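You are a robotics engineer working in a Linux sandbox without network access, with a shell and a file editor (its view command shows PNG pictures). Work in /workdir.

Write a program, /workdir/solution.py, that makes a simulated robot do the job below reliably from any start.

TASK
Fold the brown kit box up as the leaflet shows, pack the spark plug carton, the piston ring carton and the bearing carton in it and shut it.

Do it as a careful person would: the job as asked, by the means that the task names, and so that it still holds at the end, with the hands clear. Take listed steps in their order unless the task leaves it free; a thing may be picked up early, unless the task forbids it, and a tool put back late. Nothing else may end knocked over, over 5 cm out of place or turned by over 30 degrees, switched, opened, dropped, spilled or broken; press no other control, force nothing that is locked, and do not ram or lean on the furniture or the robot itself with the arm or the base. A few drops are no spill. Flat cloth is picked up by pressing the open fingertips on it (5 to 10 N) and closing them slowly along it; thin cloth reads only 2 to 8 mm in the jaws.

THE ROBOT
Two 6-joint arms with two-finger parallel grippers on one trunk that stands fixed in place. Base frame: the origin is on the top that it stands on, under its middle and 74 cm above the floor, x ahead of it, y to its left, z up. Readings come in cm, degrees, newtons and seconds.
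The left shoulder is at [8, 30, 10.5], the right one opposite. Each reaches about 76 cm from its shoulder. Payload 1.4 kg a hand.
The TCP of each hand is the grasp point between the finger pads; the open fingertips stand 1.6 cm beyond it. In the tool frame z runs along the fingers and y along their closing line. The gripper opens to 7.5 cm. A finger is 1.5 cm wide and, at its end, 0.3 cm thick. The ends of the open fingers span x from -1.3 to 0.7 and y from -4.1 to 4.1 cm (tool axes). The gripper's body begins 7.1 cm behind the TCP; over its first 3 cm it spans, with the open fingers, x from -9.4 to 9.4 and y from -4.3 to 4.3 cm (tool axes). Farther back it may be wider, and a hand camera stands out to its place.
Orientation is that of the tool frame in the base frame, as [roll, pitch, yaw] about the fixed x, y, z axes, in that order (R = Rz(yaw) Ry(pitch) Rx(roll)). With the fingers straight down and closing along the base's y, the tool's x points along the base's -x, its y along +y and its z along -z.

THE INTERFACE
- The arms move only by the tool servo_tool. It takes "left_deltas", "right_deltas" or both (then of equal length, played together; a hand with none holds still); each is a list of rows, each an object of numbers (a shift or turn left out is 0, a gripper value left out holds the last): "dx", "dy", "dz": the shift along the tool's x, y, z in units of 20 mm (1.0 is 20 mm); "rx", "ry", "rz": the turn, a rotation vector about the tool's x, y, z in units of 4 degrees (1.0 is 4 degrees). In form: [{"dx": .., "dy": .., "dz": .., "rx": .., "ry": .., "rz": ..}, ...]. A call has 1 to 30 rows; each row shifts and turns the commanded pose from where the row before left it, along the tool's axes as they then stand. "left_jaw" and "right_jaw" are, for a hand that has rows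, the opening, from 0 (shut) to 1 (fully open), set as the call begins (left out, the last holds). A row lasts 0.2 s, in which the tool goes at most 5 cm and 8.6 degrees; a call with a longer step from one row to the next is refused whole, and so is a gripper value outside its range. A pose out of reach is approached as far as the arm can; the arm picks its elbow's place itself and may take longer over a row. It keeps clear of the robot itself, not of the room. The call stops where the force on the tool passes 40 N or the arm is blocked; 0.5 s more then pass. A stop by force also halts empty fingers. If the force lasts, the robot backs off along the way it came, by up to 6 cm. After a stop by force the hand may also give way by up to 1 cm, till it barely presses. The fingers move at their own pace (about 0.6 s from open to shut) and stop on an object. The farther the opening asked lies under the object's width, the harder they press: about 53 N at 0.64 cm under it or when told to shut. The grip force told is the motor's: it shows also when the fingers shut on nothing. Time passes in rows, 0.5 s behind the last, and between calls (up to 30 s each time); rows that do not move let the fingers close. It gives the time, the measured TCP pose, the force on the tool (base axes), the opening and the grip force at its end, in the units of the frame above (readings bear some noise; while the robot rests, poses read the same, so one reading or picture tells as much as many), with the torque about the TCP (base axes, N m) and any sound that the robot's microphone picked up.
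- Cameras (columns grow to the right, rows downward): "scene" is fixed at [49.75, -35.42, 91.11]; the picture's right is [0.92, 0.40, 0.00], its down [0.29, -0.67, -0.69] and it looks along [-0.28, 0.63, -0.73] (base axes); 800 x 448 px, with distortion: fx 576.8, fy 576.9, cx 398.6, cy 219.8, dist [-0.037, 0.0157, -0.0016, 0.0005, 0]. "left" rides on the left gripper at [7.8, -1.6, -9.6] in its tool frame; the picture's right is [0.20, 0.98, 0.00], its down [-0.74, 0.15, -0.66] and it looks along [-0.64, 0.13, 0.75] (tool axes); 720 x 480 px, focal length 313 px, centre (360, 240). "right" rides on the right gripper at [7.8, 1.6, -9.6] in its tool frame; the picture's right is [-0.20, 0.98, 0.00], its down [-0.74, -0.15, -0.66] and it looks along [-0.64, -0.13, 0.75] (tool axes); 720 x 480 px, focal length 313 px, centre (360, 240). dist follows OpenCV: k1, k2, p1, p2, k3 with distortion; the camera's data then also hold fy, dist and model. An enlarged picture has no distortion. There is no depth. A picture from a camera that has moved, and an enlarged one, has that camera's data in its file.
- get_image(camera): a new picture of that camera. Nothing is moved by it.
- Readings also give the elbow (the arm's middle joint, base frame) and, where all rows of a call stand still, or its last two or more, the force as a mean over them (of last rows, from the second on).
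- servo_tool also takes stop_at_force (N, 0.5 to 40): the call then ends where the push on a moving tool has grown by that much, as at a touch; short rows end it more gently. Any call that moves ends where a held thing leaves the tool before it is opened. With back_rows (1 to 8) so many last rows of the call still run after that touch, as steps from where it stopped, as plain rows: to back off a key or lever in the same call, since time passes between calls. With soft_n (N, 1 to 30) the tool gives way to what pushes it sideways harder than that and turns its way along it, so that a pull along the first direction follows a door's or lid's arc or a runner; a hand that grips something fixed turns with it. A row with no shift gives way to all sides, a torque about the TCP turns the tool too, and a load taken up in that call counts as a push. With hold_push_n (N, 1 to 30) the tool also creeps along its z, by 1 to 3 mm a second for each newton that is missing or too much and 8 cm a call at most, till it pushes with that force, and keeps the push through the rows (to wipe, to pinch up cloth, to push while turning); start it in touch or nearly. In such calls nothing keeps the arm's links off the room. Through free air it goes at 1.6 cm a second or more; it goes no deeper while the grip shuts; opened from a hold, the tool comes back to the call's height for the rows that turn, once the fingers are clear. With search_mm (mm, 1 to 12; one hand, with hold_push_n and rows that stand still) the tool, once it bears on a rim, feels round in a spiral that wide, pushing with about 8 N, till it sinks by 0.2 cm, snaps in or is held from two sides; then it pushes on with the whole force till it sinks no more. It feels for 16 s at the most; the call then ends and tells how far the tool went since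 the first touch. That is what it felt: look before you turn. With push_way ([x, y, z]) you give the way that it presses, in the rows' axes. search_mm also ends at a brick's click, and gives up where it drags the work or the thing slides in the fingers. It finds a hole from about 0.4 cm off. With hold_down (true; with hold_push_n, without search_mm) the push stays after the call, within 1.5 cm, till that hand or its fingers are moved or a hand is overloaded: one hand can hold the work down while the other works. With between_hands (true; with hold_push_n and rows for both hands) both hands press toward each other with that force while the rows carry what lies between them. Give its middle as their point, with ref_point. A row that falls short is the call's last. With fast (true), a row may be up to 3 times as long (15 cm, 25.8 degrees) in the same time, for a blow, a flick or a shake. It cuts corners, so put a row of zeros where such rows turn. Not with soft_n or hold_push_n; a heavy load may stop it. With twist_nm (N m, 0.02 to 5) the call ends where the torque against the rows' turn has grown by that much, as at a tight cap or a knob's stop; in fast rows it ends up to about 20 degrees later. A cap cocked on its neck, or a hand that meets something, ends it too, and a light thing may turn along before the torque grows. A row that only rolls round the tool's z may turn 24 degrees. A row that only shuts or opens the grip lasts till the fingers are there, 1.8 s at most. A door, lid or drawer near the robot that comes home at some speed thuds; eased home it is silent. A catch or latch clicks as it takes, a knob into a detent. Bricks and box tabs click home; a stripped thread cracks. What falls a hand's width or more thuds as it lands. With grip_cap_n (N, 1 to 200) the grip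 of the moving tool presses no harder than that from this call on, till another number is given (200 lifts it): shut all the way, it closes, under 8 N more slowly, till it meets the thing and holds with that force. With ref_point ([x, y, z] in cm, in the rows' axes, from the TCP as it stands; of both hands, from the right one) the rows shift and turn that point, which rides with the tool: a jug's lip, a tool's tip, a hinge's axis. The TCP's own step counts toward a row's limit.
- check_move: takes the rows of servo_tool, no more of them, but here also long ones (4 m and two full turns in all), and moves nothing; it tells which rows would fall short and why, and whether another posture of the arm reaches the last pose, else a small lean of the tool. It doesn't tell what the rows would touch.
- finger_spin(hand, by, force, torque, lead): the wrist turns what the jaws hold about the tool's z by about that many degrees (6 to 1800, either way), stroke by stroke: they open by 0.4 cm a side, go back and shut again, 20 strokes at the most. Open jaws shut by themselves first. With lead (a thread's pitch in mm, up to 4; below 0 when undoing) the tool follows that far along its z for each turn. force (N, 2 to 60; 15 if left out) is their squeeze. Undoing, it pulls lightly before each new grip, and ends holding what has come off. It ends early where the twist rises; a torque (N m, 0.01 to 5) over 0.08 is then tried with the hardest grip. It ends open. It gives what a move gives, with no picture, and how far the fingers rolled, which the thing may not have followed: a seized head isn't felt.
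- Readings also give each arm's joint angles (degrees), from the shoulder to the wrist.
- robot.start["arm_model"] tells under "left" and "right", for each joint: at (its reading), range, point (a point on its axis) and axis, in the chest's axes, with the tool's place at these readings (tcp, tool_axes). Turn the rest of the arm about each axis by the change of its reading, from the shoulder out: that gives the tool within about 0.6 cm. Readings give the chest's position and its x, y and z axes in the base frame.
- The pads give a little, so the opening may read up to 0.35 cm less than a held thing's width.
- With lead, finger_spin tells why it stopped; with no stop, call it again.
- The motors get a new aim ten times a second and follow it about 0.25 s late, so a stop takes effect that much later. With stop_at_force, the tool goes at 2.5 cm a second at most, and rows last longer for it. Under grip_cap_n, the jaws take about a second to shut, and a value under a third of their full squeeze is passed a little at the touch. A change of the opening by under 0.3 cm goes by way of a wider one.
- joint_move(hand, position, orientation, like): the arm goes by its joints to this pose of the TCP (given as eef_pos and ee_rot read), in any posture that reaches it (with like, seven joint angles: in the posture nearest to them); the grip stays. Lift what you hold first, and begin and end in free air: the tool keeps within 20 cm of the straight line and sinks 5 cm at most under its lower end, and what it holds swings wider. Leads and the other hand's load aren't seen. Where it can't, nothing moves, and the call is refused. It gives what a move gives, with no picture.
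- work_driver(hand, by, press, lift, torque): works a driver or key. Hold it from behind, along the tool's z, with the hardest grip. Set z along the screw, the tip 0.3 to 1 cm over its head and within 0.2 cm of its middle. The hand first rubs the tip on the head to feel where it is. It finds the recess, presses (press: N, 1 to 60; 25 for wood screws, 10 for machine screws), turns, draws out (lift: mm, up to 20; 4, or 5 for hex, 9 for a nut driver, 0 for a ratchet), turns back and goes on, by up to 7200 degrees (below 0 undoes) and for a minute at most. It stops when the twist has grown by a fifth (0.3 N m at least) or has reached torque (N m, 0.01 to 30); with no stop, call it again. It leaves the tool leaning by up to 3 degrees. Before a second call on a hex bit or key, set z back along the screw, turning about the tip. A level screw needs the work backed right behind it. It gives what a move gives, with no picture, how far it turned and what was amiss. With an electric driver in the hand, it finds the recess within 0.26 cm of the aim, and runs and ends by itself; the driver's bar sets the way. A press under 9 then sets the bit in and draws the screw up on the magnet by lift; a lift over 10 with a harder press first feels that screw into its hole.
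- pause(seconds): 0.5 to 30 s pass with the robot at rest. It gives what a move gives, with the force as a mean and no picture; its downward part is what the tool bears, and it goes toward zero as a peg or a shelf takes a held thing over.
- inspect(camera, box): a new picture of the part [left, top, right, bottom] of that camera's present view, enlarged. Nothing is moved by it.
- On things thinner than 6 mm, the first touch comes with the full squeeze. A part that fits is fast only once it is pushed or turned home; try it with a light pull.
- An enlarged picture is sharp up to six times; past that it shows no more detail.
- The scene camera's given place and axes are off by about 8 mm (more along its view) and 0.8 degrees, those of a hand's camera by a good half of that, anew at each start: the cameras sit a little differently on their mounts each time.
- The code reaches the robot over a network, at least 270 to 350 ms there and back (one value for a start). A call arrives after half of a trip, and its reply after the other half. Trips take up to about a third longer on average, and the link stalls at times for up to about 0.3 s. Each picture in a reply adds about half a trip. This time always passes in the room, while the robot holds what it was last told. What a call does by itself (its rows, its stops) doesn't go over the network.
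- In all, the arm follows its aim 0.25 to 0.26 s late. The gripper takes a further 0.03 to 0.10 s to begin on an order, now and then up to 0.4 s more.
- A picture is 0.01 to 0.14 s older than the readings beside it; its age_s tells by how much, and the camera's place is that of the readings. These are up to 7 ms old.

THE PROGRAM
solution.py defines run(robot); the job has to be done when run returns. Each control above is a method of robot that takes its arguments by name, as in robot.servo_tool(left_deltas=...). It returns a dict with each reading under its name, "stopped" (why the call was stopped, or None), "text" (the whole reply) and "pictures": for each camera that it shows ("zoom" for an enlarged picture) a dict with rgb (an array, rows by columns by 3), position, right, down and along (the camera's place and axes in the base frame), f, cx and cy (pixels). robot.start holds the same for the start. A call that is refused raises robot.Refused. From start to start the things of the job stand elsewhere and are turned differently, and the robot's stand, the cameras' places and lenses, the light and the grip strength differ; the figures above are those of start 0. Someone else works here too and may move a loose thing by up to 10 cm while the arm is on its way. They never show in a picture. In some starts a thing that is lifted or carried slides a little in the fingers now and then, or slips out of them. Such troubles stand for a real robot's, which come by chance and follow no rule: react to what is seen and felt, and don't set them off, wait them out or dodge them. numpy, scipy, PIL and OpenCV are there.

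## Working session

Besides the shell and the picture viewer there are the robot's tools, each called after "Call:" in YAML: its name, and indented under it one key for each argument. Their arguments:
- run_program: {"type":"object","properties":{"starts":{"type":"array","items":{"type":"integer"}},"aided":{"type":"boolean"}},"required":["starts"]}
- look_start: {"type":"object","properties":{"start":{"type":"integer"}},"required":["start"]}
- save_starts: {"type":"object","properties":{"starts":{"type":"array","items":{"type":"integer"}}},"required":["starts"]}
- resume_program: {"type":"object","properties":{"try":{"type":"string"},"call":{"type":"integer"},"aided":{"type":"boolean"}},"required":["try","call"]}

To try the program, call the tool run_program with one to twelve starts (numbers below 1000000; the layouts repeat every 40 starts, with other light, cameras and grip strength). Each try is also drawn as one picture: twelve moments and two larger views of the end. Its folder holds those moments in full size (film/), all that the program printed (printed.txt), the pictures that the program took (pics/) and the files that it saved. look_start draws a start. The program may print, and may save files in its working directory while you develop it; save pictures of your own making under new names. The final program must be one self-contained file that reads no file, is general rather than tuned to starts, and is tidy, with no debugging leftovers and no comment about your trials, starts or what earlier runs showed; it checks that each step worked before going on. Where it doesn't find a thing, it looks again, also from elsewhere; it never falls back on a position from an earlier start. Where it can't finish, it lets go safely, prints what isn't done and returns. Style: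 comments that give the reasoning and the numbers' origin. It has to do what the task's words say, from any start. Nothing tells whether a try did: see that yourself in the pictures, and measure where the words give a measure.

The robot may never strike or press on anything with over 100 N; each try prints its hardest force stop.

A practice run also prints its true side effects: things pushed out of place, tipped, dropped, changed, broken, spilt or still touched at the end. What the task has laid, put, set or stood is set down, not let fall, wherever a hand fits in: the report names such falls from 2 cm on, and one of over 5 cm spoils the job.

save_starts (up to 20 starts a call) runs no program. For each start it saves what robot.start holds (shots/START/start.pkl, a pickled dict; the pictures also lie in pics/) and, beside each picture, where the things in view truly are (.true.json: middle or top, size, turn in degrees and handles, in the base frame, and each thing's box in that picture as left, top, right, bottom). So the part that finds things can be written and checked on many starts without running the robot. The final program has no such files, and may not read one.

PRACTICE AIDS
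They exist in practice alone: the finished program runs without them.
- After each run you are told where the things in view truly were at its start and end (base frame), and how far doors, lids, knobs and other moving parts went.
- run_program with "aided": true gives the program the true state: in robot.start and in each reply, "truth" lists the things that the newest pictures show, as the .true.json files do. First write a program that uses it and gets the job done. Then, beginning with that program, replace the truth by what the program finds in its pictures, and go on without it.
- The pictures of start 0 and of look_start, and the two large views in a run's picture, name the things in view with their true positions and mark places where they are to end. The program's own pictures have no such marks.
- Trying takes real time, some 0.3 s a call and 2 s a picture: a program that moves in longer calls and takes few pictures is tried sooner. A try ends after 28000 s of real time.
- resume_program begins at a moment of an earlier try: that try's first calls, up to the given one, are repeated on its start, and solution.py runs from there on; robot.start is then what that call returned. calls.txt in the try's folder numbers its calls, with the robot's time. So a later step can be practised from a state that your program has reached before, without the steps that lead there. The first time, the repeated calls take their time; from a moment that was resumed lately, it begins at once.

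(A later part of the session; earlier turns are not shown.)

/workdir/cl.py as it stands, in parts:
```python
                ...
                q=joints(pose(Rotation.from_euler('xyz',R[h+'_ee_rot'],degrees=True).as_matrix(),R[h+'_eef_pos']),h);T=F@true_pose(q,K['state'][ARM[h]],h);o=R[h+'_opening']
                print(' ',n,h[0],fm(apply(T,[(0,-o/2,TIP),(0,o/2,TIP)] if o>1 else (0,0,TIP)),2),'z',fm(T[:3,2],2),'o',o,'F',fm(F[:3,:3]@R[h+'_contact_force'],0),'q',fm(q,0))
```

View /workdir/v/a.png

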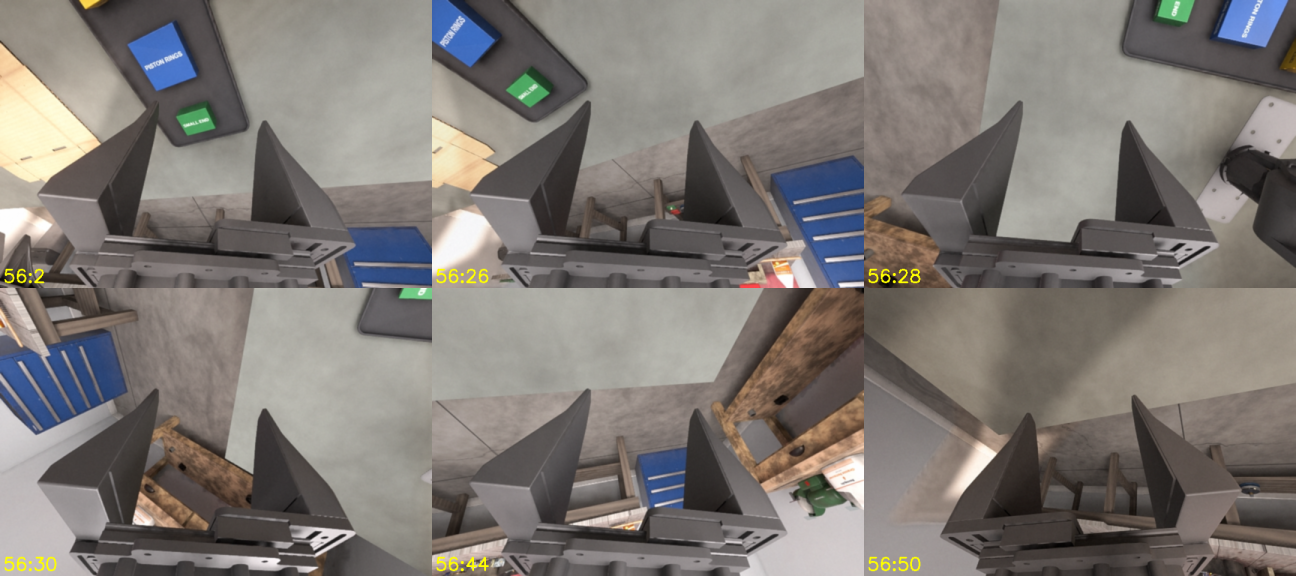

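```bash
cd /workdir; sed -i 's/st=re.findall(r.\\d+.,f)\[1\];d,L=load(sys.argv\[1\],st);log=L\[.log.\];G=/st=re.findall(r"\\d+",f)[1];d,L=load(sys.argv[1],st);log=L["log"];G=/' pu.py; python3 pu.py 58 '.lw|lf' | sed 's/right/R/;s/left/L/' > /tmp/pu.txt; awk '{n=substr($NF,3)+0; if (n<16 || (($1==57||$1==58)&&$3=="rlw")||($1==61&&$3=="llw")) print}' /tmp/pu.txt; wc -l /tmp/pu.txt; grep -E "look.*rlw=" runs/058_start57/out.txt | head -3 | cut -c1-100;grep -E "look.*rlw=" runs/058_start58/out.txt | head -3 | cut -c1-100
```

```text
48 425 lf L 1 0 0  | -1.0 2.0 dz0.01 g0 a0 | -0.5 -0.0 dz0.06 g0 a2 | -0.1 0.1 dz0.08 g16 a2 | -0.6 -5.1 dz0.00 g0 a2 ->1
48 439 lf L 1 0 -3  | -1.1 1.9 dz-0.04 g0 a1 | -1.0 -0.1 dz-0.09 g9 a2 | -1.0 -0.1 dz-0.07 g16 a2 | -1.2 -4.0 dz1.34 g0 a13 ->13
48 463 rlw L 1 0 0  | -1.9 1.0 dz-0.34 g0 a0 | -1.5 -0.0 dz-0.21 g7 a1 | -1.8 -0.3 dz-0.29 g16 a0 | -2.2 -6.0 dz0.55 g0 a1 ->1
48 540 llw L -1 0 0  | -1.3 1.6 dz-0.27 g0 a0 | -1.6 1.1 dz-0.23 g4 a0 | -1.6 0.5 dz-0.29 g0 a0 | -1.9 1.1 dz-0.28 g0 a0 ->0
50 441 lf L 1 0 0  | -0.6 2.4 dz0.04 g0 a0 | -0.2 0.2 dz-0.02 g16 a1 | 0.1 0.3 dz0.03 g16 a2 | -0.3 -4.8 dz0.00 g31 a1 ->1
50 453 lf L 1 0 -3  | -0.4 2.6 dz0.04 g0 a1 | -0.5 0.1 dz-0.08 g9 a1 | -0.4 0.2 dz-0.06 g17 a1 | -0.2 -4.7 dz0.00 g46 a3 ->3
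50 464 lf L 1 10 3  | -1.7 1.2 dz-0.30 g0 a3 | -1.6 0.8 dz-0.17 g6 a3 | -1.2 1.7 dz-0.11 g0 a3 | -12.3 -10.0 dz0.25 g0 a3 ->3
50 485 rlw L 1 0 0  | -0.9 2.1 dz-0.13 g0 a1 | -0.9 -0.5 dz-0.17 g11 a1 | -1.0 -0.5 dz-0.21 g11 a1 | -1.7 -4.0 dz1.67 g0 a10 ->10
50 557 llw L -1 0 0  | -2.1 0.9 dz-0.40 g0 a1 | -1.9 0.5 dz-0.27 g8 a1 | -1.9 0.4 dz-0.24 g9 a1 | -2.1 -5.1 dz1.11 g0 a1 ->1
50 569 llw L -1 0 -0.5  | -1.9 1.0 dz-0.42 g0 a1 | -1.7 0.6 dz-0.27 g0 a1 | 6.9 6.3 dz3.09 g0 a1 | 6.9 6.3 dz3.09 g0 a1 ->1
52 438 lf R -1 0 0  | -0.9 2.0 dz0.06 g0 a0 | -0.9 -0.0 dz-0.01 g6 a1 | -0.8 0.1 dz0.02 g15 a1 | -1.1 -5.6 dz0.00 g43 a2 ->1
52 462 llw R -1 0 0  | -1.7 1.2 dz-0.34 g0 a0 | -1.7 0.3 dz-0.26 g4 a0 | -1.9 -0.2 dz-0.34 g16 a0 | -2.4 -4.4 dz1.82 g0 a9 ->9
52 535 rlw R 1 0 0  | -1.2 1.8 dz-0.35 g0 a0 | -1.4 1.0 dz-0.23 g5 a0 | -1.4 0.6 dz-0.19 g9 a0 | -1.6 -5.0 dz0.80 g0 a1 ->2
53 476 llw L -1 0 0  | -0.9 2.0 dz-0.24 g0 a1 | -1.1 1.7 dz-0.22 g5 a1 | -1.0 1.1 dz-0.21 g10 a1 | -1.2 -5.2 dz0.36 g0 a1 ->1
57 395 lf R -1 0 0  | -1.0 2.0 dz-0.04 g0 a0 | -1.1 0.1 dz-0.08 g5 a0 | -0.9 0.3 dz-0.05 g14 a0 | -1.3 -5.8 dz0.00 g0 a1 ->1
57 481 rlw R 1 0 0  | -1.2 1.7 dz-0.24 g0 a0 | -1.7 1.0 dz-0.23 g4 a1 | -1.6 0.4 dz-0.20 g10 a1 | -1.8 -5.1 dz0.95 g0 a1 ->1
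57 496 rlw R 1 0 -0.5  | -1.5 1.5 dz-0.27 g0 a1 | -1.6 1.1 dz-0.24 g5 a1 | -1.6 0.8 dz-0.20 g10 a1 | -1.7 -5.7 dz0.38 g0 a1 ->1
57 510 rlw R 1 0 0.5  | -1.4 1.5 dz-0.27 g0 a1 | -1.5 1.1 dz-0.24 g4 a1 | -1.4 0.8 dz-0.22 g8 a1 | -1.6 -4.7 dz1.03 g0 a0 ->0
57 524 rlw R 1 10 0  | -1.3 1.6 dz-0.27 g0 a0 | -1.5 1.2 dz-0.25 g4 a1 | -1.4 0.9 dz-0.22 g9 a1 | -1.7 -4.8 dz1.07 g0 a1 ->1
57 538 rlw R 1 10 -0.5  | -1.3 1.7 dz-0.29 g0 a1 | -1.4 1.3 dz-0.26 g5 a1 | -1.3 1.1 dz-0.23 g9 a1 | -1.5 -4.6 dz1.12 g0 a1 ->1
57 552 rlw R 1 10 0.5  | -1.2 1.7 dz-0.30 g0 a1 | -1.4 1.1 dz-0.26 g6 a1 | -1.3 0.9 dz-0.23 g9 a1 | -1.8 -6.2 dz0.12 g0 a0 ->1
57 566 rlw R 1 -10 0.5  | -1.5 1.4 dz-0.34 g0 a1 | -1.6 0.7 dz-0.25 g4 a1 | -1.6 0.5 dz-0.25 g9 a1 | -1.8 -5.0 dz0.95 g0 a1 ->1
57 591 rlw R 1 -10 0  | -0.7 2.2 dz-0.22 g0 a1 | -1.2 0.6 dz-0.19 g6 a1 | -1.1 0.2 dz-0.17 g9 a1 | -0.7 -1.9 dz2.94 g6 a48 ->21
58 502 rlw R 1 0 0  | -1.4 1.5 dz-0.28 g0 a1 | -1.6 1.2 dz-0.24 g6 a1 | -1.4 1.2 dz-0.23 g10 a1 | -1.6 -5.1 dz0.75 g0 a1 ->1
58 517 rlw R 1 0 -0.5  | -1.2 1.7 dz-0.27 g0 a1 | -1.4 1.3 dz-0.26 g6 a1 | -1.4 1.1 dz-0.23 g10 a1 | -1.5 -4.4 dz1.18 g0 a1 ->1
58 531 rlw R 1 0 0.5  | -1.3 1.6 dz-0.27 g0 a1 | -1.4 1.3 dz-0.25 g5 a1 | -1.3 1.1 dz-0.23 g9 a1 | -1.5 -4.5 dz1.13 g0 a1 ->1
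58 545 rlw R 1 -10 -0.5  | -1.1 1.8 dz-0.29 g0 a1 | -1.6 0.3 dz-0.23 g7 a1 | -1.4 0.1 dz-0.22 g10 a1 | -1.7 -5.3 dz0.70 g0 a2 ->2
58 559 rlw R 1 10 0  | -1.2 1.8 dz-0.28 g0 a2 | -1.6 0.8 dz-0.22 g6 a1 | -1.5 0.8 dz-0.21 g10 a1 | -1.7 -4.8 dz1.07 g0 a1 ->1
58 573 rlw R 1 10 -0.5  | -1.3 1.6 dz-0.27 g0 a1 | -1.5 1.1 dz-0.23 g7 a1 | -1.4 0.8 dz-0.21 g9 a1 | -1.5 -4.8 dz0.96 g0 a1 ->1
58 587 rlw R 1 10 0.5  | -1.3 1.7 dz-0.29 g0 a1 | -1.4 1.3 dz-0.23 g5 a1 | -1.3 1.2 dz-0.23 g9 a1 | -1.5 -5.0 dz0.74 g0 a1 ->1
58 612 rlw R 1 -10 0  | -1.2 1.7 dz-0.29 g0 a1 | -1.2 1.2 dz-0.19 g6 a1 | -1.0 1.3 dz-0.15 g10 a1 | -1.5 -6.0 dz0.00 g25 a1 ->1
58 625 rlw R 1 -10 0.5  | -1.3 1.7 dz-0.28 g0 a1 | -1.2 1.1 dz-0.26 g0 a1 | -2.0 -1.9 dz3.34 g0 a1 | -2.0 -1.9 dz3.34 g0 a1 ->1
58 646 rlw L -1 10 0  | -1.3 1.7 dz-0.22 g0 a1 | -1.4 1.0 dz-0.21 g4 a1 | -1.2 0.4 dz-0.18 g15 a1 | -1.3 -1.9 dz3.27 g7 a58 ->26
61 470 lf L 1 0 -3  | -0.3 2.7 dz0.12 g0 a0 | -0.3 0.3 dz0.01 g8 a0 | -0.1 0.4 dz0.04 g14 a0 | -0.6 -5.1 dz0.00 g0 a2 ->1
61 482 lf L 1 10 0  | -0.3 2.7 dz0.07 g0 a1 | -0.3 0.3 dz-0.03 g8 a1 | -0.2 0.4 dz-0.01 g15 a1 | -0.7 -5.2 dz0.00 g18 a4 ->4
61 506 rlw L 1 10 0  | -1.8 1.1 dz-0.38 g0 a0 | -1.4 0.1 dz-0.25 g4 a0 | -1.5 -0.0 dz-0.27 g14 a0 | -2.2 -5.4 dz0.93 g0 a1 ->1
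61 518 rlw L 1 10 -0.5  | -1.9 1.1 dz-0.34 g0 a1 | -2.2 -0.4 dz-0.25 g5 a1 | -2.3 -0.5 dz-0.29 g14 a1 | -2.6 -5.7 dz0.94 g0 a1 ->1
61 590 llw L -1 -10 0.5  | -1.3 1.7 dz-0.24 g0 a1 | -1.5 1.1 dz-0.21 g5 a1 | -1.5 0.9 dz-0.21 g9 a1 | -1.6 -4.7 dz1.08 g0 a1 ->1
61 605 llw L -1 -10 0  | -1.3 1.6 dz-0.33 g0 a1 | -1.2 1.7 dz-0.35 g0 a1 | 3.2 3.5 dz3.03 g0 a1 | 7.5 4.2 dz3.84 g0 a1 ->1
61 614 llw L -1 -10 -0.5  | -1.5 1.4 dz-0.36 g0 a1 | -1.4 1.6 dz-0.40 g0 a1 | 3.0 3.3 dz3.01 g0 a1 | 7.5 4.2 dz3.81 g0 a1 ->1
61 623 llw L -1 0 0.5  | -1.6 1.3 dz-0.41 g0 a1 | -1.4 1.6 dz-0.45 g0 a1 | 3.1 3.4 dz3.03 g0 a1 | 7.6 4.4 dz3.81 g0 a1 ->1
61 643 llw L -1 0 0  | -1.1 1.8 dz-0.24 g0 a1 | -1.3 1.4 dz-0.23 g5 a1 | -1.5 1.5 dz-0.29 g0 a1 | 7.6 7.1 dz3.32 g0 a1 ->1
61 655 llw L -1 0 -0.5  | -1.0 2.0 dz-0.23 g0 a1 | -1.1 1.0 dz-0.22 g5 a1 | -1.0 0.4 dz-0.21 g10 a1 | -1.2 -2.1 dz3.14 g6 a55 ->24
79 /tmp/pu.txt
496 look r96/364? r80/346 [32.6,7.4,-204.4] d[0.3,-0.4,-0.3] rlw=2(1)
510 look r95/359? r82/346 [32.3,7.6,-204.5] d[0.3,-0.3,-0.4] rlw=3(1)
524 look r96/356? r85/366 [32,7.7,-204.6] d[0.2,-0.3,-0.5] rlw=1(0)
517 look r78/361? r79/370 [32.1,8.2,155.7] d[-0.2,0.1,0.2] rlw=1(1)
531 look r83/363? r84/368 [31.8,8.3,155.6] d[-0.2,0,0.2] rlw=1(1)
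545 look r85/359? r91/306 [31.5,8.3,155.7] d[-0.3,0,0.2] rlw=-0(1)
```

```bash
cd /workdir; sed -i "s/,'q',fm(q,0))/,'T',fm(F[:3,:3]@R[h+'_ft_torque'],2),'g',round(R[h+'_grasp_force']),'q',fm(q,0))/" cl.py; python3 cl.py 58:58:519:527 | grep " r "; echo; python3 cl.py 58:57:498:506 | grep " r "; echo; grep -E "pinch_up rlw" -A1 runs/058_start4[13]/out.txt | cut -c1-120; python3 cl.py 56:6:492:500 | grep " r "; sed -n '/^590 >/,/^655 /p' runs/058_start61/out.txt | cut -c1-200
```

```text
  520 r [[7.11,19.2,2.6],[14.58,19.15,2.07]] z [-0.07,-0.01,-1] o 7.49 F [0,0,1] T [0.04,0.01,0] g 0 q [72,11,112,57,92,7]
  521 r [[7.3,19.26,0.23],[14.74,19.25,-0.04]] z [-0.04,-0,-1] o 7.45 F [-5,0,28] T [0.1,-0.86,0.04] g 0 q [72,12,115,51,90,6]
  522 r [[7.22,19.34,0.2],[14.48,19.29,-0.06]] z [-0.04,-0,-1] o 7.26 F [3,-0,27] T [0.18,0.38,0.02] g 6 q [71,12,116,51,90,6]
  523 r [[7.3,19.55,-0.18],[14.56,19.49,-0.41]] z [-0.03,0.01,-1] o 7.26 F [3,-0,36] T [0.14,0.59,0.02] g 6 q [71,13,116,51,90,6]
  524 r [[7.4,19.56,-0.18],[14.39,19.5,-0.41]] z [-0.03,0.01,-1] o 6.99 F [2,-0,34] T [0.11,0.49,-0.03] g 10 q [71,13,116,51,90,6]
  525 r [[7.31,19.08,0.18],[8.9,19.11,1.36]] z [0.6,-0.01,-0.8] o 1.98 F [-3,1,27] T [0.09,0.11,0.06] g 0 q [46,23,110,61,54,-26]
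  526 r [[7.48,19.19,0.54],[13.89,19.14,4.41]] z [0.52,-0.02,-0.86] o 7.49 F [-2,-3,5] T [-0.02,0.07,0] g 0 q [52,15,113,58,57,-15]
  527 r [[6.76,19.51,3.33],[14.03,19.45,5.14]] z [0.24,-0.01,-0.97] o 7.49 F [0,-1,-2] T [-0.05,-0.03,0] g 0 q [61,9,111,60,74,-5]

  499 r [[7.35,20.08,2.7],[14.83,20.02,2.22]] z [-0.06,0.04,-1] o 7.5 F [-1,-2,-0] T [0.07,-0,0.03] g 0 q [71,11,113,59,93,6]
  500 r [[7.5,20.46,0.28],[14.95,20.4,0]] z [-0.04,0.05,-1] o 7.45 F [-5,-2,27] T [-0.19,-0.87,-0.05] g 0 q [70,12,117,54,91,5]
  501 r [[7.44,20.44,0.26],[14.67,20.34,0.01]] z [-0.03,0.04,-1] o 7.24 F [2,-2,26] T [-0.07,0.42,0.04] g 5 q [70,12,117,54,91,5]
  502 r [[7.51,20.58,-0.04],[14.74,20.48,-0.25]] z [-0.03,0.05,-1] o 7.24 F [3,-1,35] T [-0.14,0.72,0.04] g 5 q [70,12,117,53,91,5]
  503 r [[7.57,20.59,-0.05],[14.5,20.5,-0.26]] z [-0.03,0.05,-1] o 6.94 F [1,-0,34] T [-0.19,0.45,0.04] g 10 q [70,13,117,53,91,5]
  504 r [7.81,20.1,0.48] z [0.59,0.03,-0.81] o 0.65 F [-7,-0,27] T [-0.15,-0.07,-0.12] g 0 q [43,23,111,64,57,-27]
  505 r [[7.83,20.22,0.62],[14.16,19.93,4.5]] z [0.52,0.02,-0.85] o 7.43 F [-1,-4,7] T [-0.04,0.16,0.01] g 0 q [51,16,113,62,59,-16]
  506 r [[7.31,20.3,3.34],[14.54,20.13,5.17]] z [0.25,0.04,-0.97] o 7.46 F [-0,0,-1] T [-0.06,0.01,0.02] g 0 q [60,10,111,63,75,-5]

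runs/058_start41/out.txt:504 > pinch_up rlw right 1 0 0 room 4.0
runs/058_start41/out.txt-516 look r94/374 [32.7,7.8,157] d[0.1,-0.1,-0.9] rlw=17(20)
runs/058_start41/out.txt:516 > pinch_up rlw right 1 0 -0.5 room 4.4
runs/058_start41/out.txt-528 look r95/372 [32.7,7.9,157.6] d[0,-0.2,-1.3] rlw=30(33)
--
runs/058_start43/out.txt:511 > pinch_up rlw right 1 0 0 room 4.4
runs/058_start43/out.txt-524 look r98/374 [32.8,7.6,157.2] d[-0.1,-0.1,-0.2] rlw=21(22)
  492 r [[7.15,20.29,8.97],[14.64,20.31,8.55]] z [-0.06,0.02,-1] o 7.5 F [0,-0,-0] T [0.01,-0.02,0.05] g 0 q [71,6,103,73,92,6]
  494 r [[7.23,20.22,3.52],[14.72,20.22,3.11]] z [-0.05,0.01,-1] o 7.5 F [-0,-0,1] T [-0.02,-0.03,0.03] g 0 q [72,8,113,61,92,7]
  495 r [[7.4,20.26,0.22],[14.88,20.28,-0.01]] z [-0.03,0.02,-1] o 7.48 F [-2,-2,22] T [-0.13,-0.39,0.03] g 0 q [71,11,118,53,91,6]
  496 r [[7.53,20.25,0.24],[13.55,20.25,0.03]] z [-0.03,0.02,-1] o 6.03 F [3,-0,20] T [-0.02,0.48,0.04] g 8 q [70,11,118,54,91,5]
  497 r [[7.59,20.52,-0.05],[13.62,20.51,-0.25]] z [-0.03,0.02,-1] o 6.03 F [3,-0,30] T [-0.11,0.71,0.03] g 9 q [70,11,119,53,91,5]
  498 r [[7.56,20.49,0.01],[13.58,20.48,-0.18]] z [-0.03,0.02,-1] o 6.03 F [2,-1,30] T [-0.06,0.73,0.11] g 15 q [70,11,119,53,91,5]
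  499 r [[7.55,20.06,0.2],[11.38,20.06,3.45]] z [0.65,0.01,-0.76] o 5.02 F [2,1,25] T [-0.22,0.25,0.06] g 7 q [45,22,111,66,52,-26]
  500 r [[7.63,20.56,0.58],[14,20.44,4.49]] z [0.52,0.01,-0.85] o 7.48 F [-0,-0,0] T [0,-0.03,0] g 0 q [51,15,114,62,59,-16]
590 > pinch_up llw left -1 -10 0.5 room 2.4
605 look l93/340? l93/337 [31,-8,-332.1] d[0,0.2,-0.1] llw=1(1)
605 > pinch_up llw left -1 -10 0 room 1.7
  ! 609 ["left hand out of reach, approached as far as the arm can: row 8 (row 8: the arm would meet the robot's body; short by 0.6 cm and 1.0 degrees)"]
Backing off: a pose was out of reach
614 look l92/356? l93/333 [31,-7.9,-331.9] d[0.1,0.3,0.1] llw=1(1)
614 > pinch_up llw left -1 -10 -0.5 room 1.6
  ! 618 ["left hand out of reach, approached as far as the arm can: row 5 (row 5: the arm would meet the robot's body; short by 0.3 cm and 0.0 degrees)"]
Backing off: a pose was out of reach
623 look l94/348? l94/344 [31.1,-8,-332] d[0.1,0.2,-0] llw=1(1)
623 > pinch_up llw left -1 0 0.5 room 1.6
  ! 627 ["left hand out of reach, approached as far as the arm can: row 7 (row 7: the arm would meet the robot's body; short by 0.4 cm and 0.0 degrees)"]
Backing off: a pose was out of reach
632 look l95/352? l95/335 [31.1,-7.9,-332] d[0.1,0.3,0.1] llw=1(1)
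632 move box to [32,-8,20]
641 to [32,-8,-340]
643 look r79/371 [32.5,-7.6,-339.7] d[0.1,0.1,0.3]
643 > pinch_up llw left -1 0 0 room 4.0
  ! 650 ['stopped in row 2 (left hand): the force on the tool passed its limit at 42 N (the readings are from after the stop); the commanded pose is now the measured one']
Backing off: stopped in row 2 (left hand): the force on the tool passed its limit at 42 N (the readings are from after the stop); the commanded pose is now the measured one
655 look l94/376? l85/366 [32.3,-7.5,-339.5] d[0.1,0.2,0.5] llw=3(1)
```

```bash
cd /workdir; ls; wc -l src/*; cat mk
```

```text
__pycache__
balls.npy
cal1.py
cal2.py
cl.py
dry.py
e1.py
e2.py
e3.py
ed.py
fl
fl2
fr1.py
gf.py
gl.py
kfit.py
kin.py
lay.py
lb.py
lg.py
lib0.py
lj.py
ls.py
mem.py
mk
mont.py
ol
old
olq
pb.py
pf.py
pg.py
pics
plan.py
pnp.py
pr
pu.py
rect0.py
rp.py
rs.py
runs
selfc.py
selffit.py
shots
sim.py
solution.py
sp.py
spheres.npy
src
st.py
start0
sw.sh
t1.py
t2.py
t3.py
tb.py
top.py
tr.py
v
vt.py
vt1.py
vt2.py
vt3.py
vt4.py
vt5.py
x
   252 src/a_arm.py
   142 src/b_box.py
   179 src/c_rig.py
   469 src/d_sight.py
   129 src/dev.py
   392 src/e_fold.py
   474 src/f_job.py
    15 src/g_run.py
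  2052 total
#!/bin/bash
# mk 'P dict' [exp.py] [out]: development build;  mk final
cd /workdir
if [ "$1" = final ]; then cat src/[a-g]_*.py > solution.py; else (cat src/[a-g]_*.py; echo "P = {**globals().get('P', {}), **dict($1)}"; cat src/dev.py ${2:-/dev/null}) > ${3:-solution.py}; fi
```

```bash
cd /workdir; cat src/a_arm.py src/b_box.py
```

```text
"""Folds the brown kit box up, packs the three cartons and shuts the lid.

Lengths are in cm, angles in degrees, forces in N. A pose is a 4 x 4 matrix.
"""
import itertools
import re
from collections import Counter, namedtuple
from contextlib import suppress
from functools import cached_property, partial

import cv2
import numpy as np
from scipy import ndimage
from scipy.spatial.transform import Rotation

# ---------------------------------------------------------------- geometry

X, Y, Z = np.eye(3)


def vec(*values):
    return np.array(values, float)


def choices(*lists):
    return list(itertools.product(*lists))


def first(values):
    return values[0]


def rot(axis, angle):
    return cv2.Rodrigues(np.radians(angle) * np.asarray(axis, float))[0]


def pose(axes=np.eye(3), place=(0, 0, 0)):
    T = np.eye(4)
    T[:3, :3], T[:3, 3] = axes, place
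    return T


def planar(x, y, yaw):
    return pose(rot(Z, yaw), (x, y, 0))


def place_of(T):
    return vec(T[0, 3], T[1, 3], atan2(T[1, 0], T[0, 0]))


def misplaced(error):
    """The pose for a shift and a rotation vector."""
    return pose(rot(error[3:], 1), error[:3])


def apply(T, points):
    return np.asarray(points, float) @ T[:3, :3].T + T[:3, 3]


def wrap(angle, period=360):
    return (angle + period / 2) % period - period / 2


def turn_vector(A, B):
    """The turn from pose A to pose B, about A's axes."""
    return Rotation.from_matrix(A[:3, :3].T @ B[:3, :3]).as_rotvec(degrees=True)


def between(A, B, share):
    return pose(A[:3, :3] @ rot(turn_vector(A, B), share), A[:3, 3] + share * (B[:3, 3] - A[:3, 3]))


def sin(angle):
    return np.sin(np.radians(angle))


def cos(angle):
    return np.cos(np.radians(angle))


def atan2(y, x):
    return np.degrees(np.arctan2(y, x))


# ---------------------------------------------------------------- the arms

HANDS = ("left", "right")
SIDE = {"left": 1, "right": -1}
OTHER = {"left": "right", "right": "left"}
TIP = 1.6  # from the TCP to the fingertips
OPEN = 7.5
# The work keeps to this side of x = 44: farther out the bench ends, or the leaflet leans back.
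FAR_LIMIT = 44

# Link lengths and joint ranges as robot.start["arm_model"] gives them. Both arms
# are written with the left arm's signs; the third of the seven readings never moves.
UPPER_ARM, FOREARM, FOREARM_KINK, WRIST, HAND_Z, HAND_X = 26.4, 25.23, 13.76, 7.4, 16.6, 4.4
JOINT_MIN = vec(-148, -88, 2, -88, 2, -118)
JOINT_MAX = vec(173, 118, 175, 88, 178, 118)
# N m per radian: the ratio of the torque readings to the joints' distance from their aim.
STIFFNESS = vec(80, 80, 80, 10, 10, 10)
# How far friction keeps each joint behind its aim in free air.
FRICTION_LAG = vec(0.2, 0.6, 0.4, 0.4, 0.4, 0.25)


def arm_root(hand):
    return vec(6, 30 * SIDE[hand], 10.5)


def joints(T, hand):
    """Joint angles for a TCP pose, or for many. Out of reach, the elbow comes out straight."""
    T = np.asarray(T)
    wrist = T[..., :3, :] @ vec(-HAND_X, 0, -HAND_Z, 1) - arm_root(hand)
    heading = atan2(wrist[..., 1], wrist[..., 0])
    # The parts of the tool's three axes that point away from the root, across that and up.
    ahead, aside, up = np.moveaxis(T[..., :3, :3], (-2, -1), (0, 1))
    out, across = cos(heading) * ahead + sin(heading) * aside, cos(heading) * aside - sin(heading) * ahead
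    pitch = atan2(out[2], -up[2])
    swing = atan2(across[2], np.hypot(out[2], up[2]))
    unrolled = -cos(pitch) * out - sin(pitch) * up
    roll = atan2(unrolled[1], unrolled[0])
    far, high = np.hypot(wrist[..., 0], wrist[..., 1]) - 2 - WRIST * sin(pitch), wrist[..., 2] + WRIST * cos(pitch)
    bend = (far ** 2 + high ** 2 - UPPER_ARM ** 2 - FOREARM ** 2) / (2 * UPPER_ARM * FOREARM)
    bend = np.degrees(np.arccos(np.clip(bend, -1, 1)))
    shoulder = atan2(far, high) - atan2(FOREARM * sin(bend), UPPER_ARM + FOREARM * cos(bend))
    elbow, side = bend + FOREARM_KINK, SIDE[hand]
    return np.stack([-side * heading, shoulder, elbow, 180 - pitch - shoulder - elbow, 90 + side * swing, side * roll], -1)


def link_frames(q, hand):
    """Frames (n, 7, 3, 4) of the root and the six links; mirror images for the right arm."""
    q = np.atleast_2d(q)[:, :, None]
    out, across = cos(q[:, 0]) * X - sin(q[:, 0]) * Y, sin(q[:, 0]) * X + cos(q[:, 0]) * Y

    def tilted(angle):
        return sin(angle) * out + cos(angle) * Z

    upper, fore, last = np.cumsum(q[:, 1:4], 1).transpose(1, 0, 2)
    root = arm_root("left") + 0 * out
    shoulder = root + 2 * out
    elbow = shoulder + UPPER_ARM * tilted(upper)
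    knuckle = elbow + FOREARM * tilted(fore - FOREARM_KINK)
    wrist = knuckle + WRIST * tilted(last)
    z = sin(q[:, 4]) * tilted(last) - cos(q[:, 4]) * across
    unrolled = tilted(last + 90)
    x = cos(q[:, 5]) * unrolled - sin(q[:, 5]) * np.cross(z, unrolled)
    links = [(X + 0 * out, Z + 0 * out, root), (out, Z + 0 * out, root),
             (tilted(upper + 90), tilted(upper), shoulder), (tilted(fore + 90), tilted(fore), elbow),
             (unrolled, tilted(last), knuckle), (unrolled, z, wrist), (x, z, wrist + HAND_Z * z + HAND_X * x)]
    frames = np.stack([np.stack([a, np.cross(c, a), c, p], 2) for a, c, p in links], 1)
    frames[:, :, 1] *= SIDE[hand]
    return frames


def tool_pose(q, hand):
    frame = link_frames(q, hand)[0, 6]
    return pose(frame[:, :3] * (1, SIDE[hand], 1), frame[:, 3])


def sag(q):
    """How far the arm's weight bends the joints beyond their readings; fitted to pictures of the flat blank."""
    lever = sin(q[1:4].sum())
    return vec(0, 0.5 * sin(q[1]), 0.3 * lever, 0.8 * lever, 0.4 * cos(q[4]), 0)


def true_pose(q, errors, hand):
    """The TCP for read joint angles, given the errors of the six joints' zeros and of the root's place."""
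    return misplaced(errors[6:12]) @ tool_pose(q + errors[:6] + sag(q), hand)


def reading_for(T, errors, hand):
    q = joints(np.linalg.inv(misplaced(errors[6:12])) @ T, hand) - errors[:6]
    return q - sag(q)


def give(q, hand, force, point):
    """How far the aim must lie beyond the postures q for the soft joints to push with force at a point of the tool."""
    point = np.c_[np.atleast_2d(point) * (1, SIDE[hand], 1), np.ones(len(q))]
    places = [np.einsum("nij,nj->ni", link_frames(q + nudge, hand)[:, 6], point) for nudge in (0, *0.01 * np.eye(6))]
    torques = np.stack([((place - places[0]) / 100 / np.radians(0.01) * force).sum(1) for place in places[1:]], 1)
    return np.degrees(torques / STIFFNESS)


# Balls (link, x, y, z, radius) that wrap both arms' feet, the pole between them, one arm, its hand and camera
# and, last, its open fingers. Their sizes are fitted to where check_move says that the arm meets the robot.
BALLS = np.array(
    [(0, 0, y + aside, -7.3, 4.7 if aside else 6) for y, aside in choices((0, -60), (0, 7.3, -7.3))]
    + [(0, -6, -30, z - 10.5, 5 if z < 9 else 2.5) for z in range(4, 50, 4)] + [(0, 0, -60, 0, 7), (1, 1, 0, -0.3, 6)]
    + [(2, 0, 0, z, 4) for z in (0, 5, 10, 15, 20)] + [(2, 0, y, 26.4, 4) for y in (-1.5, 1.5)]
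    + [(3, -3, 0, 2, 4)] + [(3, -6, 0, z, 3.2) for z in (6, 10, 14, 18)]
    + [(3, -6, y, 24.5, 3.2) for y in (-1.3, 1.3)]
    + [(4, 0, 0, 2, 3.2), (4, -4, 0, 3.5, 3), (4, -7, 0, 7.4, 3.2), (4, -4, 0, 7.4, 3.2)]
    + [(5, 0, 0, 0, 3.3), (5, 0, 0, 3, 3.2), (6, -4.4, 0, -11, 3.4)]
    + [(6, x, y, -8.6, 2.3) for x in (-7.5, -4, -0.5) for y in (-2.3, 2.3)]
    + [(6, 8.5, -2, -11, 2.1), (6, 4, -1, -12, 1.5)]
    + [(6, -2.5, y, -5.5, 2.2) for y in (-4, 4)] + [(6, 0, 0, 0, 1)]
    + [(6, x, y * side, z, radius) for side in (-1, 1)
       for x, y, z, radius in ((-0.7, 3.8, -0.2, 1.1), (-0.6, 4.6, -4.4, 1.5), (-7.2, 4.1, -6.5, 2.4))], float)
BALL_LINK, BALL_RADIUS = BALLS[:, 0].astype(int), BALLS[:, 4]
SPREAD = np.arange(len(BALLS)) >= len(BALLS) - 6
BULKY = (BALL_LINK > 2) & ((BALL_LINK < 6) | (BALLS[:, 3] < -7))  # from the forearm to the fingers' roots
ARM_BALLS, BODY_BALLS = BALL_LINK > 1, BALL_LINK < 3
# The distance at which two balls touch, for the pairs that count: an arm's hand against its own root and upper
# arm, all of it against the rest of the robot. Where the hands work together, their scripts keep the fingers apart.
TOUCH = np.add.outer(BALL_RADIUS, BALL_RADIUS)
OWN_TOUCH = np.where((BALL_LINK[:, None] > 4) | (BALLS[:, 2] < -20), TOUCH, -99)[ARM_BALLS][:, BODY_BALLS]
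ARMS_TOUCH = np.where((np.minimum.outer(BALL_LINK, BALL_LINK) > 3) & (SPREAD | SPREAD[:, None]),
                      -99, TOUCH)[ARM_BALLS][:, ARM_BALLS]


def ball_centres(q, hand):
    return (link_frames(q, hand)[:, BALL_LINK] @ np.insert(BALLS[:, 1:4, None], 3, 1, 1))[..., 0]


def least_gap(these, those, touch):
    """For each posture the least distance between two sets of points, less that at which each pair touches."""
    squares = (these ** 2).sum(2)[:, :, None] + (those ** 2).sum(2)[:, None] - 2 * these @ those.transpose(0, 2, 1)
    return (np.sqrt(abs(squares)) - touch).min((1, 2), initial=99)


def own_room(q, hand, only_aimed=False):
    """For each posture the least room, in cm, to the joints' stops (4 degrees count 1), to full stretch,
    to the robot itself and, if the arm really gets there, to what stands round the work."""
    q = np.atleast_2d(q)
    bend = q[:, 2] - FOREARM_KINK
    slack = UPPER_ARM + FOREARM - np.hypot(UPPER_ARM + FOREARM * cos(bend), FOREARM * sin(bend))
    room = np.minimum(np.minimum(q - JOINT_MIN, JOINT_MAX - q).min(1) / 4, slack)
    fit = room > 0
    centres = ball_centres(q[fit], hand)
    own = least_gap(centres[:, ARM_BALLS], centres[:, BODY_BALLS], OWN_TOUCH)
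    beyond = FAR_LIMIT + 3.5 + 0.6 * centres[..., 2] - centres[..., 0] - BALL_RADIUS
    above = 5 * (centres[..., 2] - BALL_RADIUS + 1)[:, BULKY]  # heights are known much better than the rest
    room[fit] = np.minimum(room[fit], own if only_aimed else np.c_[own, beyond, above].min(1))
    return room


def arms_gap(q):
    """The gap between the two arms, less 1 cm for their corners; q gives each one posture, or one for every moment."""
    return least_gap(*(ball_centres(q[hand], hand)[:, ARM_BALLS] for hand in HANDS), ARMS_TOUCH) - 1


def wrist_gap(q, hand, points):
    """For each posture the gap between the wrist, with the gripper's body and the camera, and its own set of points."""
    wrist = BULKY & (BALL_LINK > 3)
    return least_gap(points, ball_centres(q, hand)[:, wrist], BALL_RADIUS[wrist])


def finger_room(T, opening, points):
    """How far the nearest point lies outside the fingers: wedges, straight toward the camera and slanted away from it."""
    x, y, z = apply(np.linalg.inv(T), points).T
    back, outside = TIP - z, abs(y) - opening / 2
    return np.max([-back, x - 0.7, -0.7 * (x + 0.6 + 0.9 * back), -outside, outside - 0.3 - 0.25 * back], 0).min()


# ---------------------------------------------------------------- the things

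# Measured on rectified pictures of the flat blank. Its frame stands under the middle of
# the floor, with y from the front wall to the lid. The creases lie in the card's mid-plane.
CARD = 0.3
HALF_WIDTH, HALF_DEPTH, WALL = 9.15, 6.9, 5.31


def both_halves(half):
    return half + [(-x, y) for x, y in reversed(half)]


def blank_panels():
    """name: (parent, middle of the crease, heading from the crease into the panel, outline)."""
    panels = {
        "floor": (None, (0, 0), 0, both_halves([(9.15, -6.9), (9.15, 6.9)])),
        "front wall": ("floor", (0, -6.9), -90, both_halves([(9.25, -12.21), (9.25, -6.9)])),
        "wall top": ("front wall", (0, -12.21), -90, both_halves([(8.85, -12.88), (8.85, -12.21)])),
        "inner wall": ("wall top", (0, -12.88), -90, both_halves([(8.55, -17.95), (8.82, -12.88)])),
        "back wall": ("floor", (0, 6.9), 90, both_halves([(9.15, 6.9), (9.15, 12.22)])),
        "lid": ("back wall", (0, 12.22), 90, both_halves([(8.68, 12.22), (8.68, 25.02)])),
        "lid flap": ("lid", (0, 25.02), 90, both_halves([(8.2, 25.02), (7.05, 29.5)])),
    }
    wall = vec((9.15, -6.57), (14.46, -6.57), (14.46, 6.57), (9.15, 6.57))
    ear = vec((9.4, 6.57), (14.3, 6.57), (14.3, 10.55), (13.25, 12.55), (9.4, 12.55))
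    wing = vec((8.7, 12.9), (10.3, 13.7), (11.7, 15.2), (13.2, 17.8), (13.2, 22.55), (8.7, 24.3))
    for side, s in (("left", -1), ("right", 1)):
        panels[f"{side} side"] = ("floor", (9.15 * s, 0), 90 - 90 * s, (wall * (s, 1))[::s])
        panels[f"{side} lid wing"] = ("lid", (8.68 * s, 20.2), 90 - 90 * s, (wing * (s, 1))[::s])
        for end, e in (("front", -1), ("back", 1)):
            panels[f"{side} {end} ear"] = (f"{side} side", (11.85 * s, 6.57 * e), 90 * e, (ear * (s, e))[::s * e])
    return panels


PANELS = blank_panels()
FOLDS = list(PANELS)[1:]
FRONT, BACK = ("front wall", "wall top", "inner wall"), ("back wall", "lid", "lid flap")
SIDES, WINGS = ("left side", "right side"), ("left lid wing", "right lid wing")
# A crease's frame: x into the unfolded panel, y along the crease, z to the inside of the box.
CREASES = {name: pose(rot(Z, heading), (*middle, CARD / 2)) for name, (_, middle, heading, _) in PANELS.items()}
WIDTHS = {name: max((outline - vec(*middle)) @ vec(cos(heading), sin(heading)))
          for name, (_, middle, heading, outline) in PANELS.items()}


def swung_by(names):
    """For each panel, whether it moves when one of these creases is folded."""
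    swung = {None: False}
    for name, (parent, *_) in PANELS.items():
        swung[name] = name in names or swung[parent]
    return np.array([swung[name] for name in PANELS])


def within(outline, points, margin=0):
    along = np.roll(outline, -1, 0) - outline
    outward = along[:, ::-1] * (1, -1) / np.linalg.norm(along, axis=1)[:, None]
    return (points @ outward.T < (outline * outward).sum(1) + margin).all(-1)


def edge_samples():
    """Points every 5 mm round each panel: the panel's number, the point, the way out and the crease there, or 0."""
    samples = []
    for number, (*_, outline) in enumerate(PANELS.values()):
        for start, end in zip(outline, np.roll(outline, -1, 0)):
            length = np.linalg.norm(end - start)
            outward = (end - start)[::-1] * (1, -1) / length
            for point in np.linspace(start, end, int(2 * length) + 1)[1:-1]:
                on_tab = point[1] < -17.9 and 3.1 < abs(point[0]) < 7
                crease = [max(number, other) for other, panel in enumerate(PANELS.values())
                          if within(panel[3], point + 0.05 * outward)]
                if not on_tab:
                    samples.append((number, (*point, CARD / 2, 1), (*outward, 0, 0), sum(crease)))
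    return map(np.array, zip(*samples))


EDGE_PANEL, EDGE_POINT, EDGE_OUTWARD, EDGE_CREASE = edge_samples()


class Box:
    """Where the box stands (x, y, heading) and how far each crease is folded."""
    colour, level, period = "brown", CARD, 360

    def __init__(self, place, angles=None):
        self.place = vec(*place)
        self.angles = {**dict.fromkeys(FOLDS, 0.0), **(angles or {})}
        self.frame = planar(*place)

    @cached_property
    def panels(self):
        """For each panel the pose that takes the points of the flat blank to where they are now."""
        panels = {"floor": self.frame}
        for name in FOLDS:
            fold = CREASES[name] @ pose(rot(-Y, self.angles[name])) @ np.linalg.inv(CREASES[name])
            panels[name] = panels[PANELS[name][0]] @ fold
        return panels

    def crease(self, name):
        return self.panels[PANELS[name][0]] @ CREASES[name]

    def at(self, place):
        return Box(place, self.angles)

    def folded(self, angles):
        return Box(self.place, {**self.angles, **angles})

    def pieces(self, names=PANELS):
        return [apply(self.panels[name], np.insert(PANELS[name][3], 2, CARD / 2, 1)) for name in names]

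    def standing(self, but=()):
        """Points along the edges that stand off the bench, but for those that move with the named creases.
        The wings are the lowest panels; the wrist just passes over one while it folds the other."""
        points = self.edge_points()[(EDGE_CREASE == 0) & ~swung_by((*but, *WINGS))[EDGE_PANEL]]
        return points[points[:, 2] > 1.5][::4]

    def edge_points(self, panel=EDGE_PANEL, points=EDGE_POINT):
        return np.einsum("nij,nj->ni", vec(*self.panels.values())[panel, :3], points)


class Block:
    """The tray or a carton; foot is the height that it lies at."""
    period = 90  # the turn after which it looks much the same

    def __init__(self, colour, size, place=(26, 0, 0), foot=0.3):
        self.colour, self.size, self.place, self.foot = colour, vec(*size), vec(*place), foot
        self.frame, self.level = planar(*place), foot + size[2] / 2

    def at(self, place):
        return Block(self.colour, self.size, place, self.foot)

    def pieces(self, count=2):
        steps = np.linspace(-0.5, 0.5, count)
        return [apply(self.frame, choices(steps, steps, (0, 1)) * self.size + self.foot * Z)]

    def distance(self, points):
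        return (abs(apply(np.linalg.inv(self.frame), points)) - self.size / 2)[..., :2].max(-1)


TRAY = Block("black", (13, 25, 1), foot=0)
CARTONS = {"spark plug carton": Block("yellow", (8.6, 2.2, 2.2)),
           "piston ring carton": Block("blue", (5.6, 5.6, 1.7)),
           "bearing carton": Block("green", (4.4, 3.4, 2))}
```

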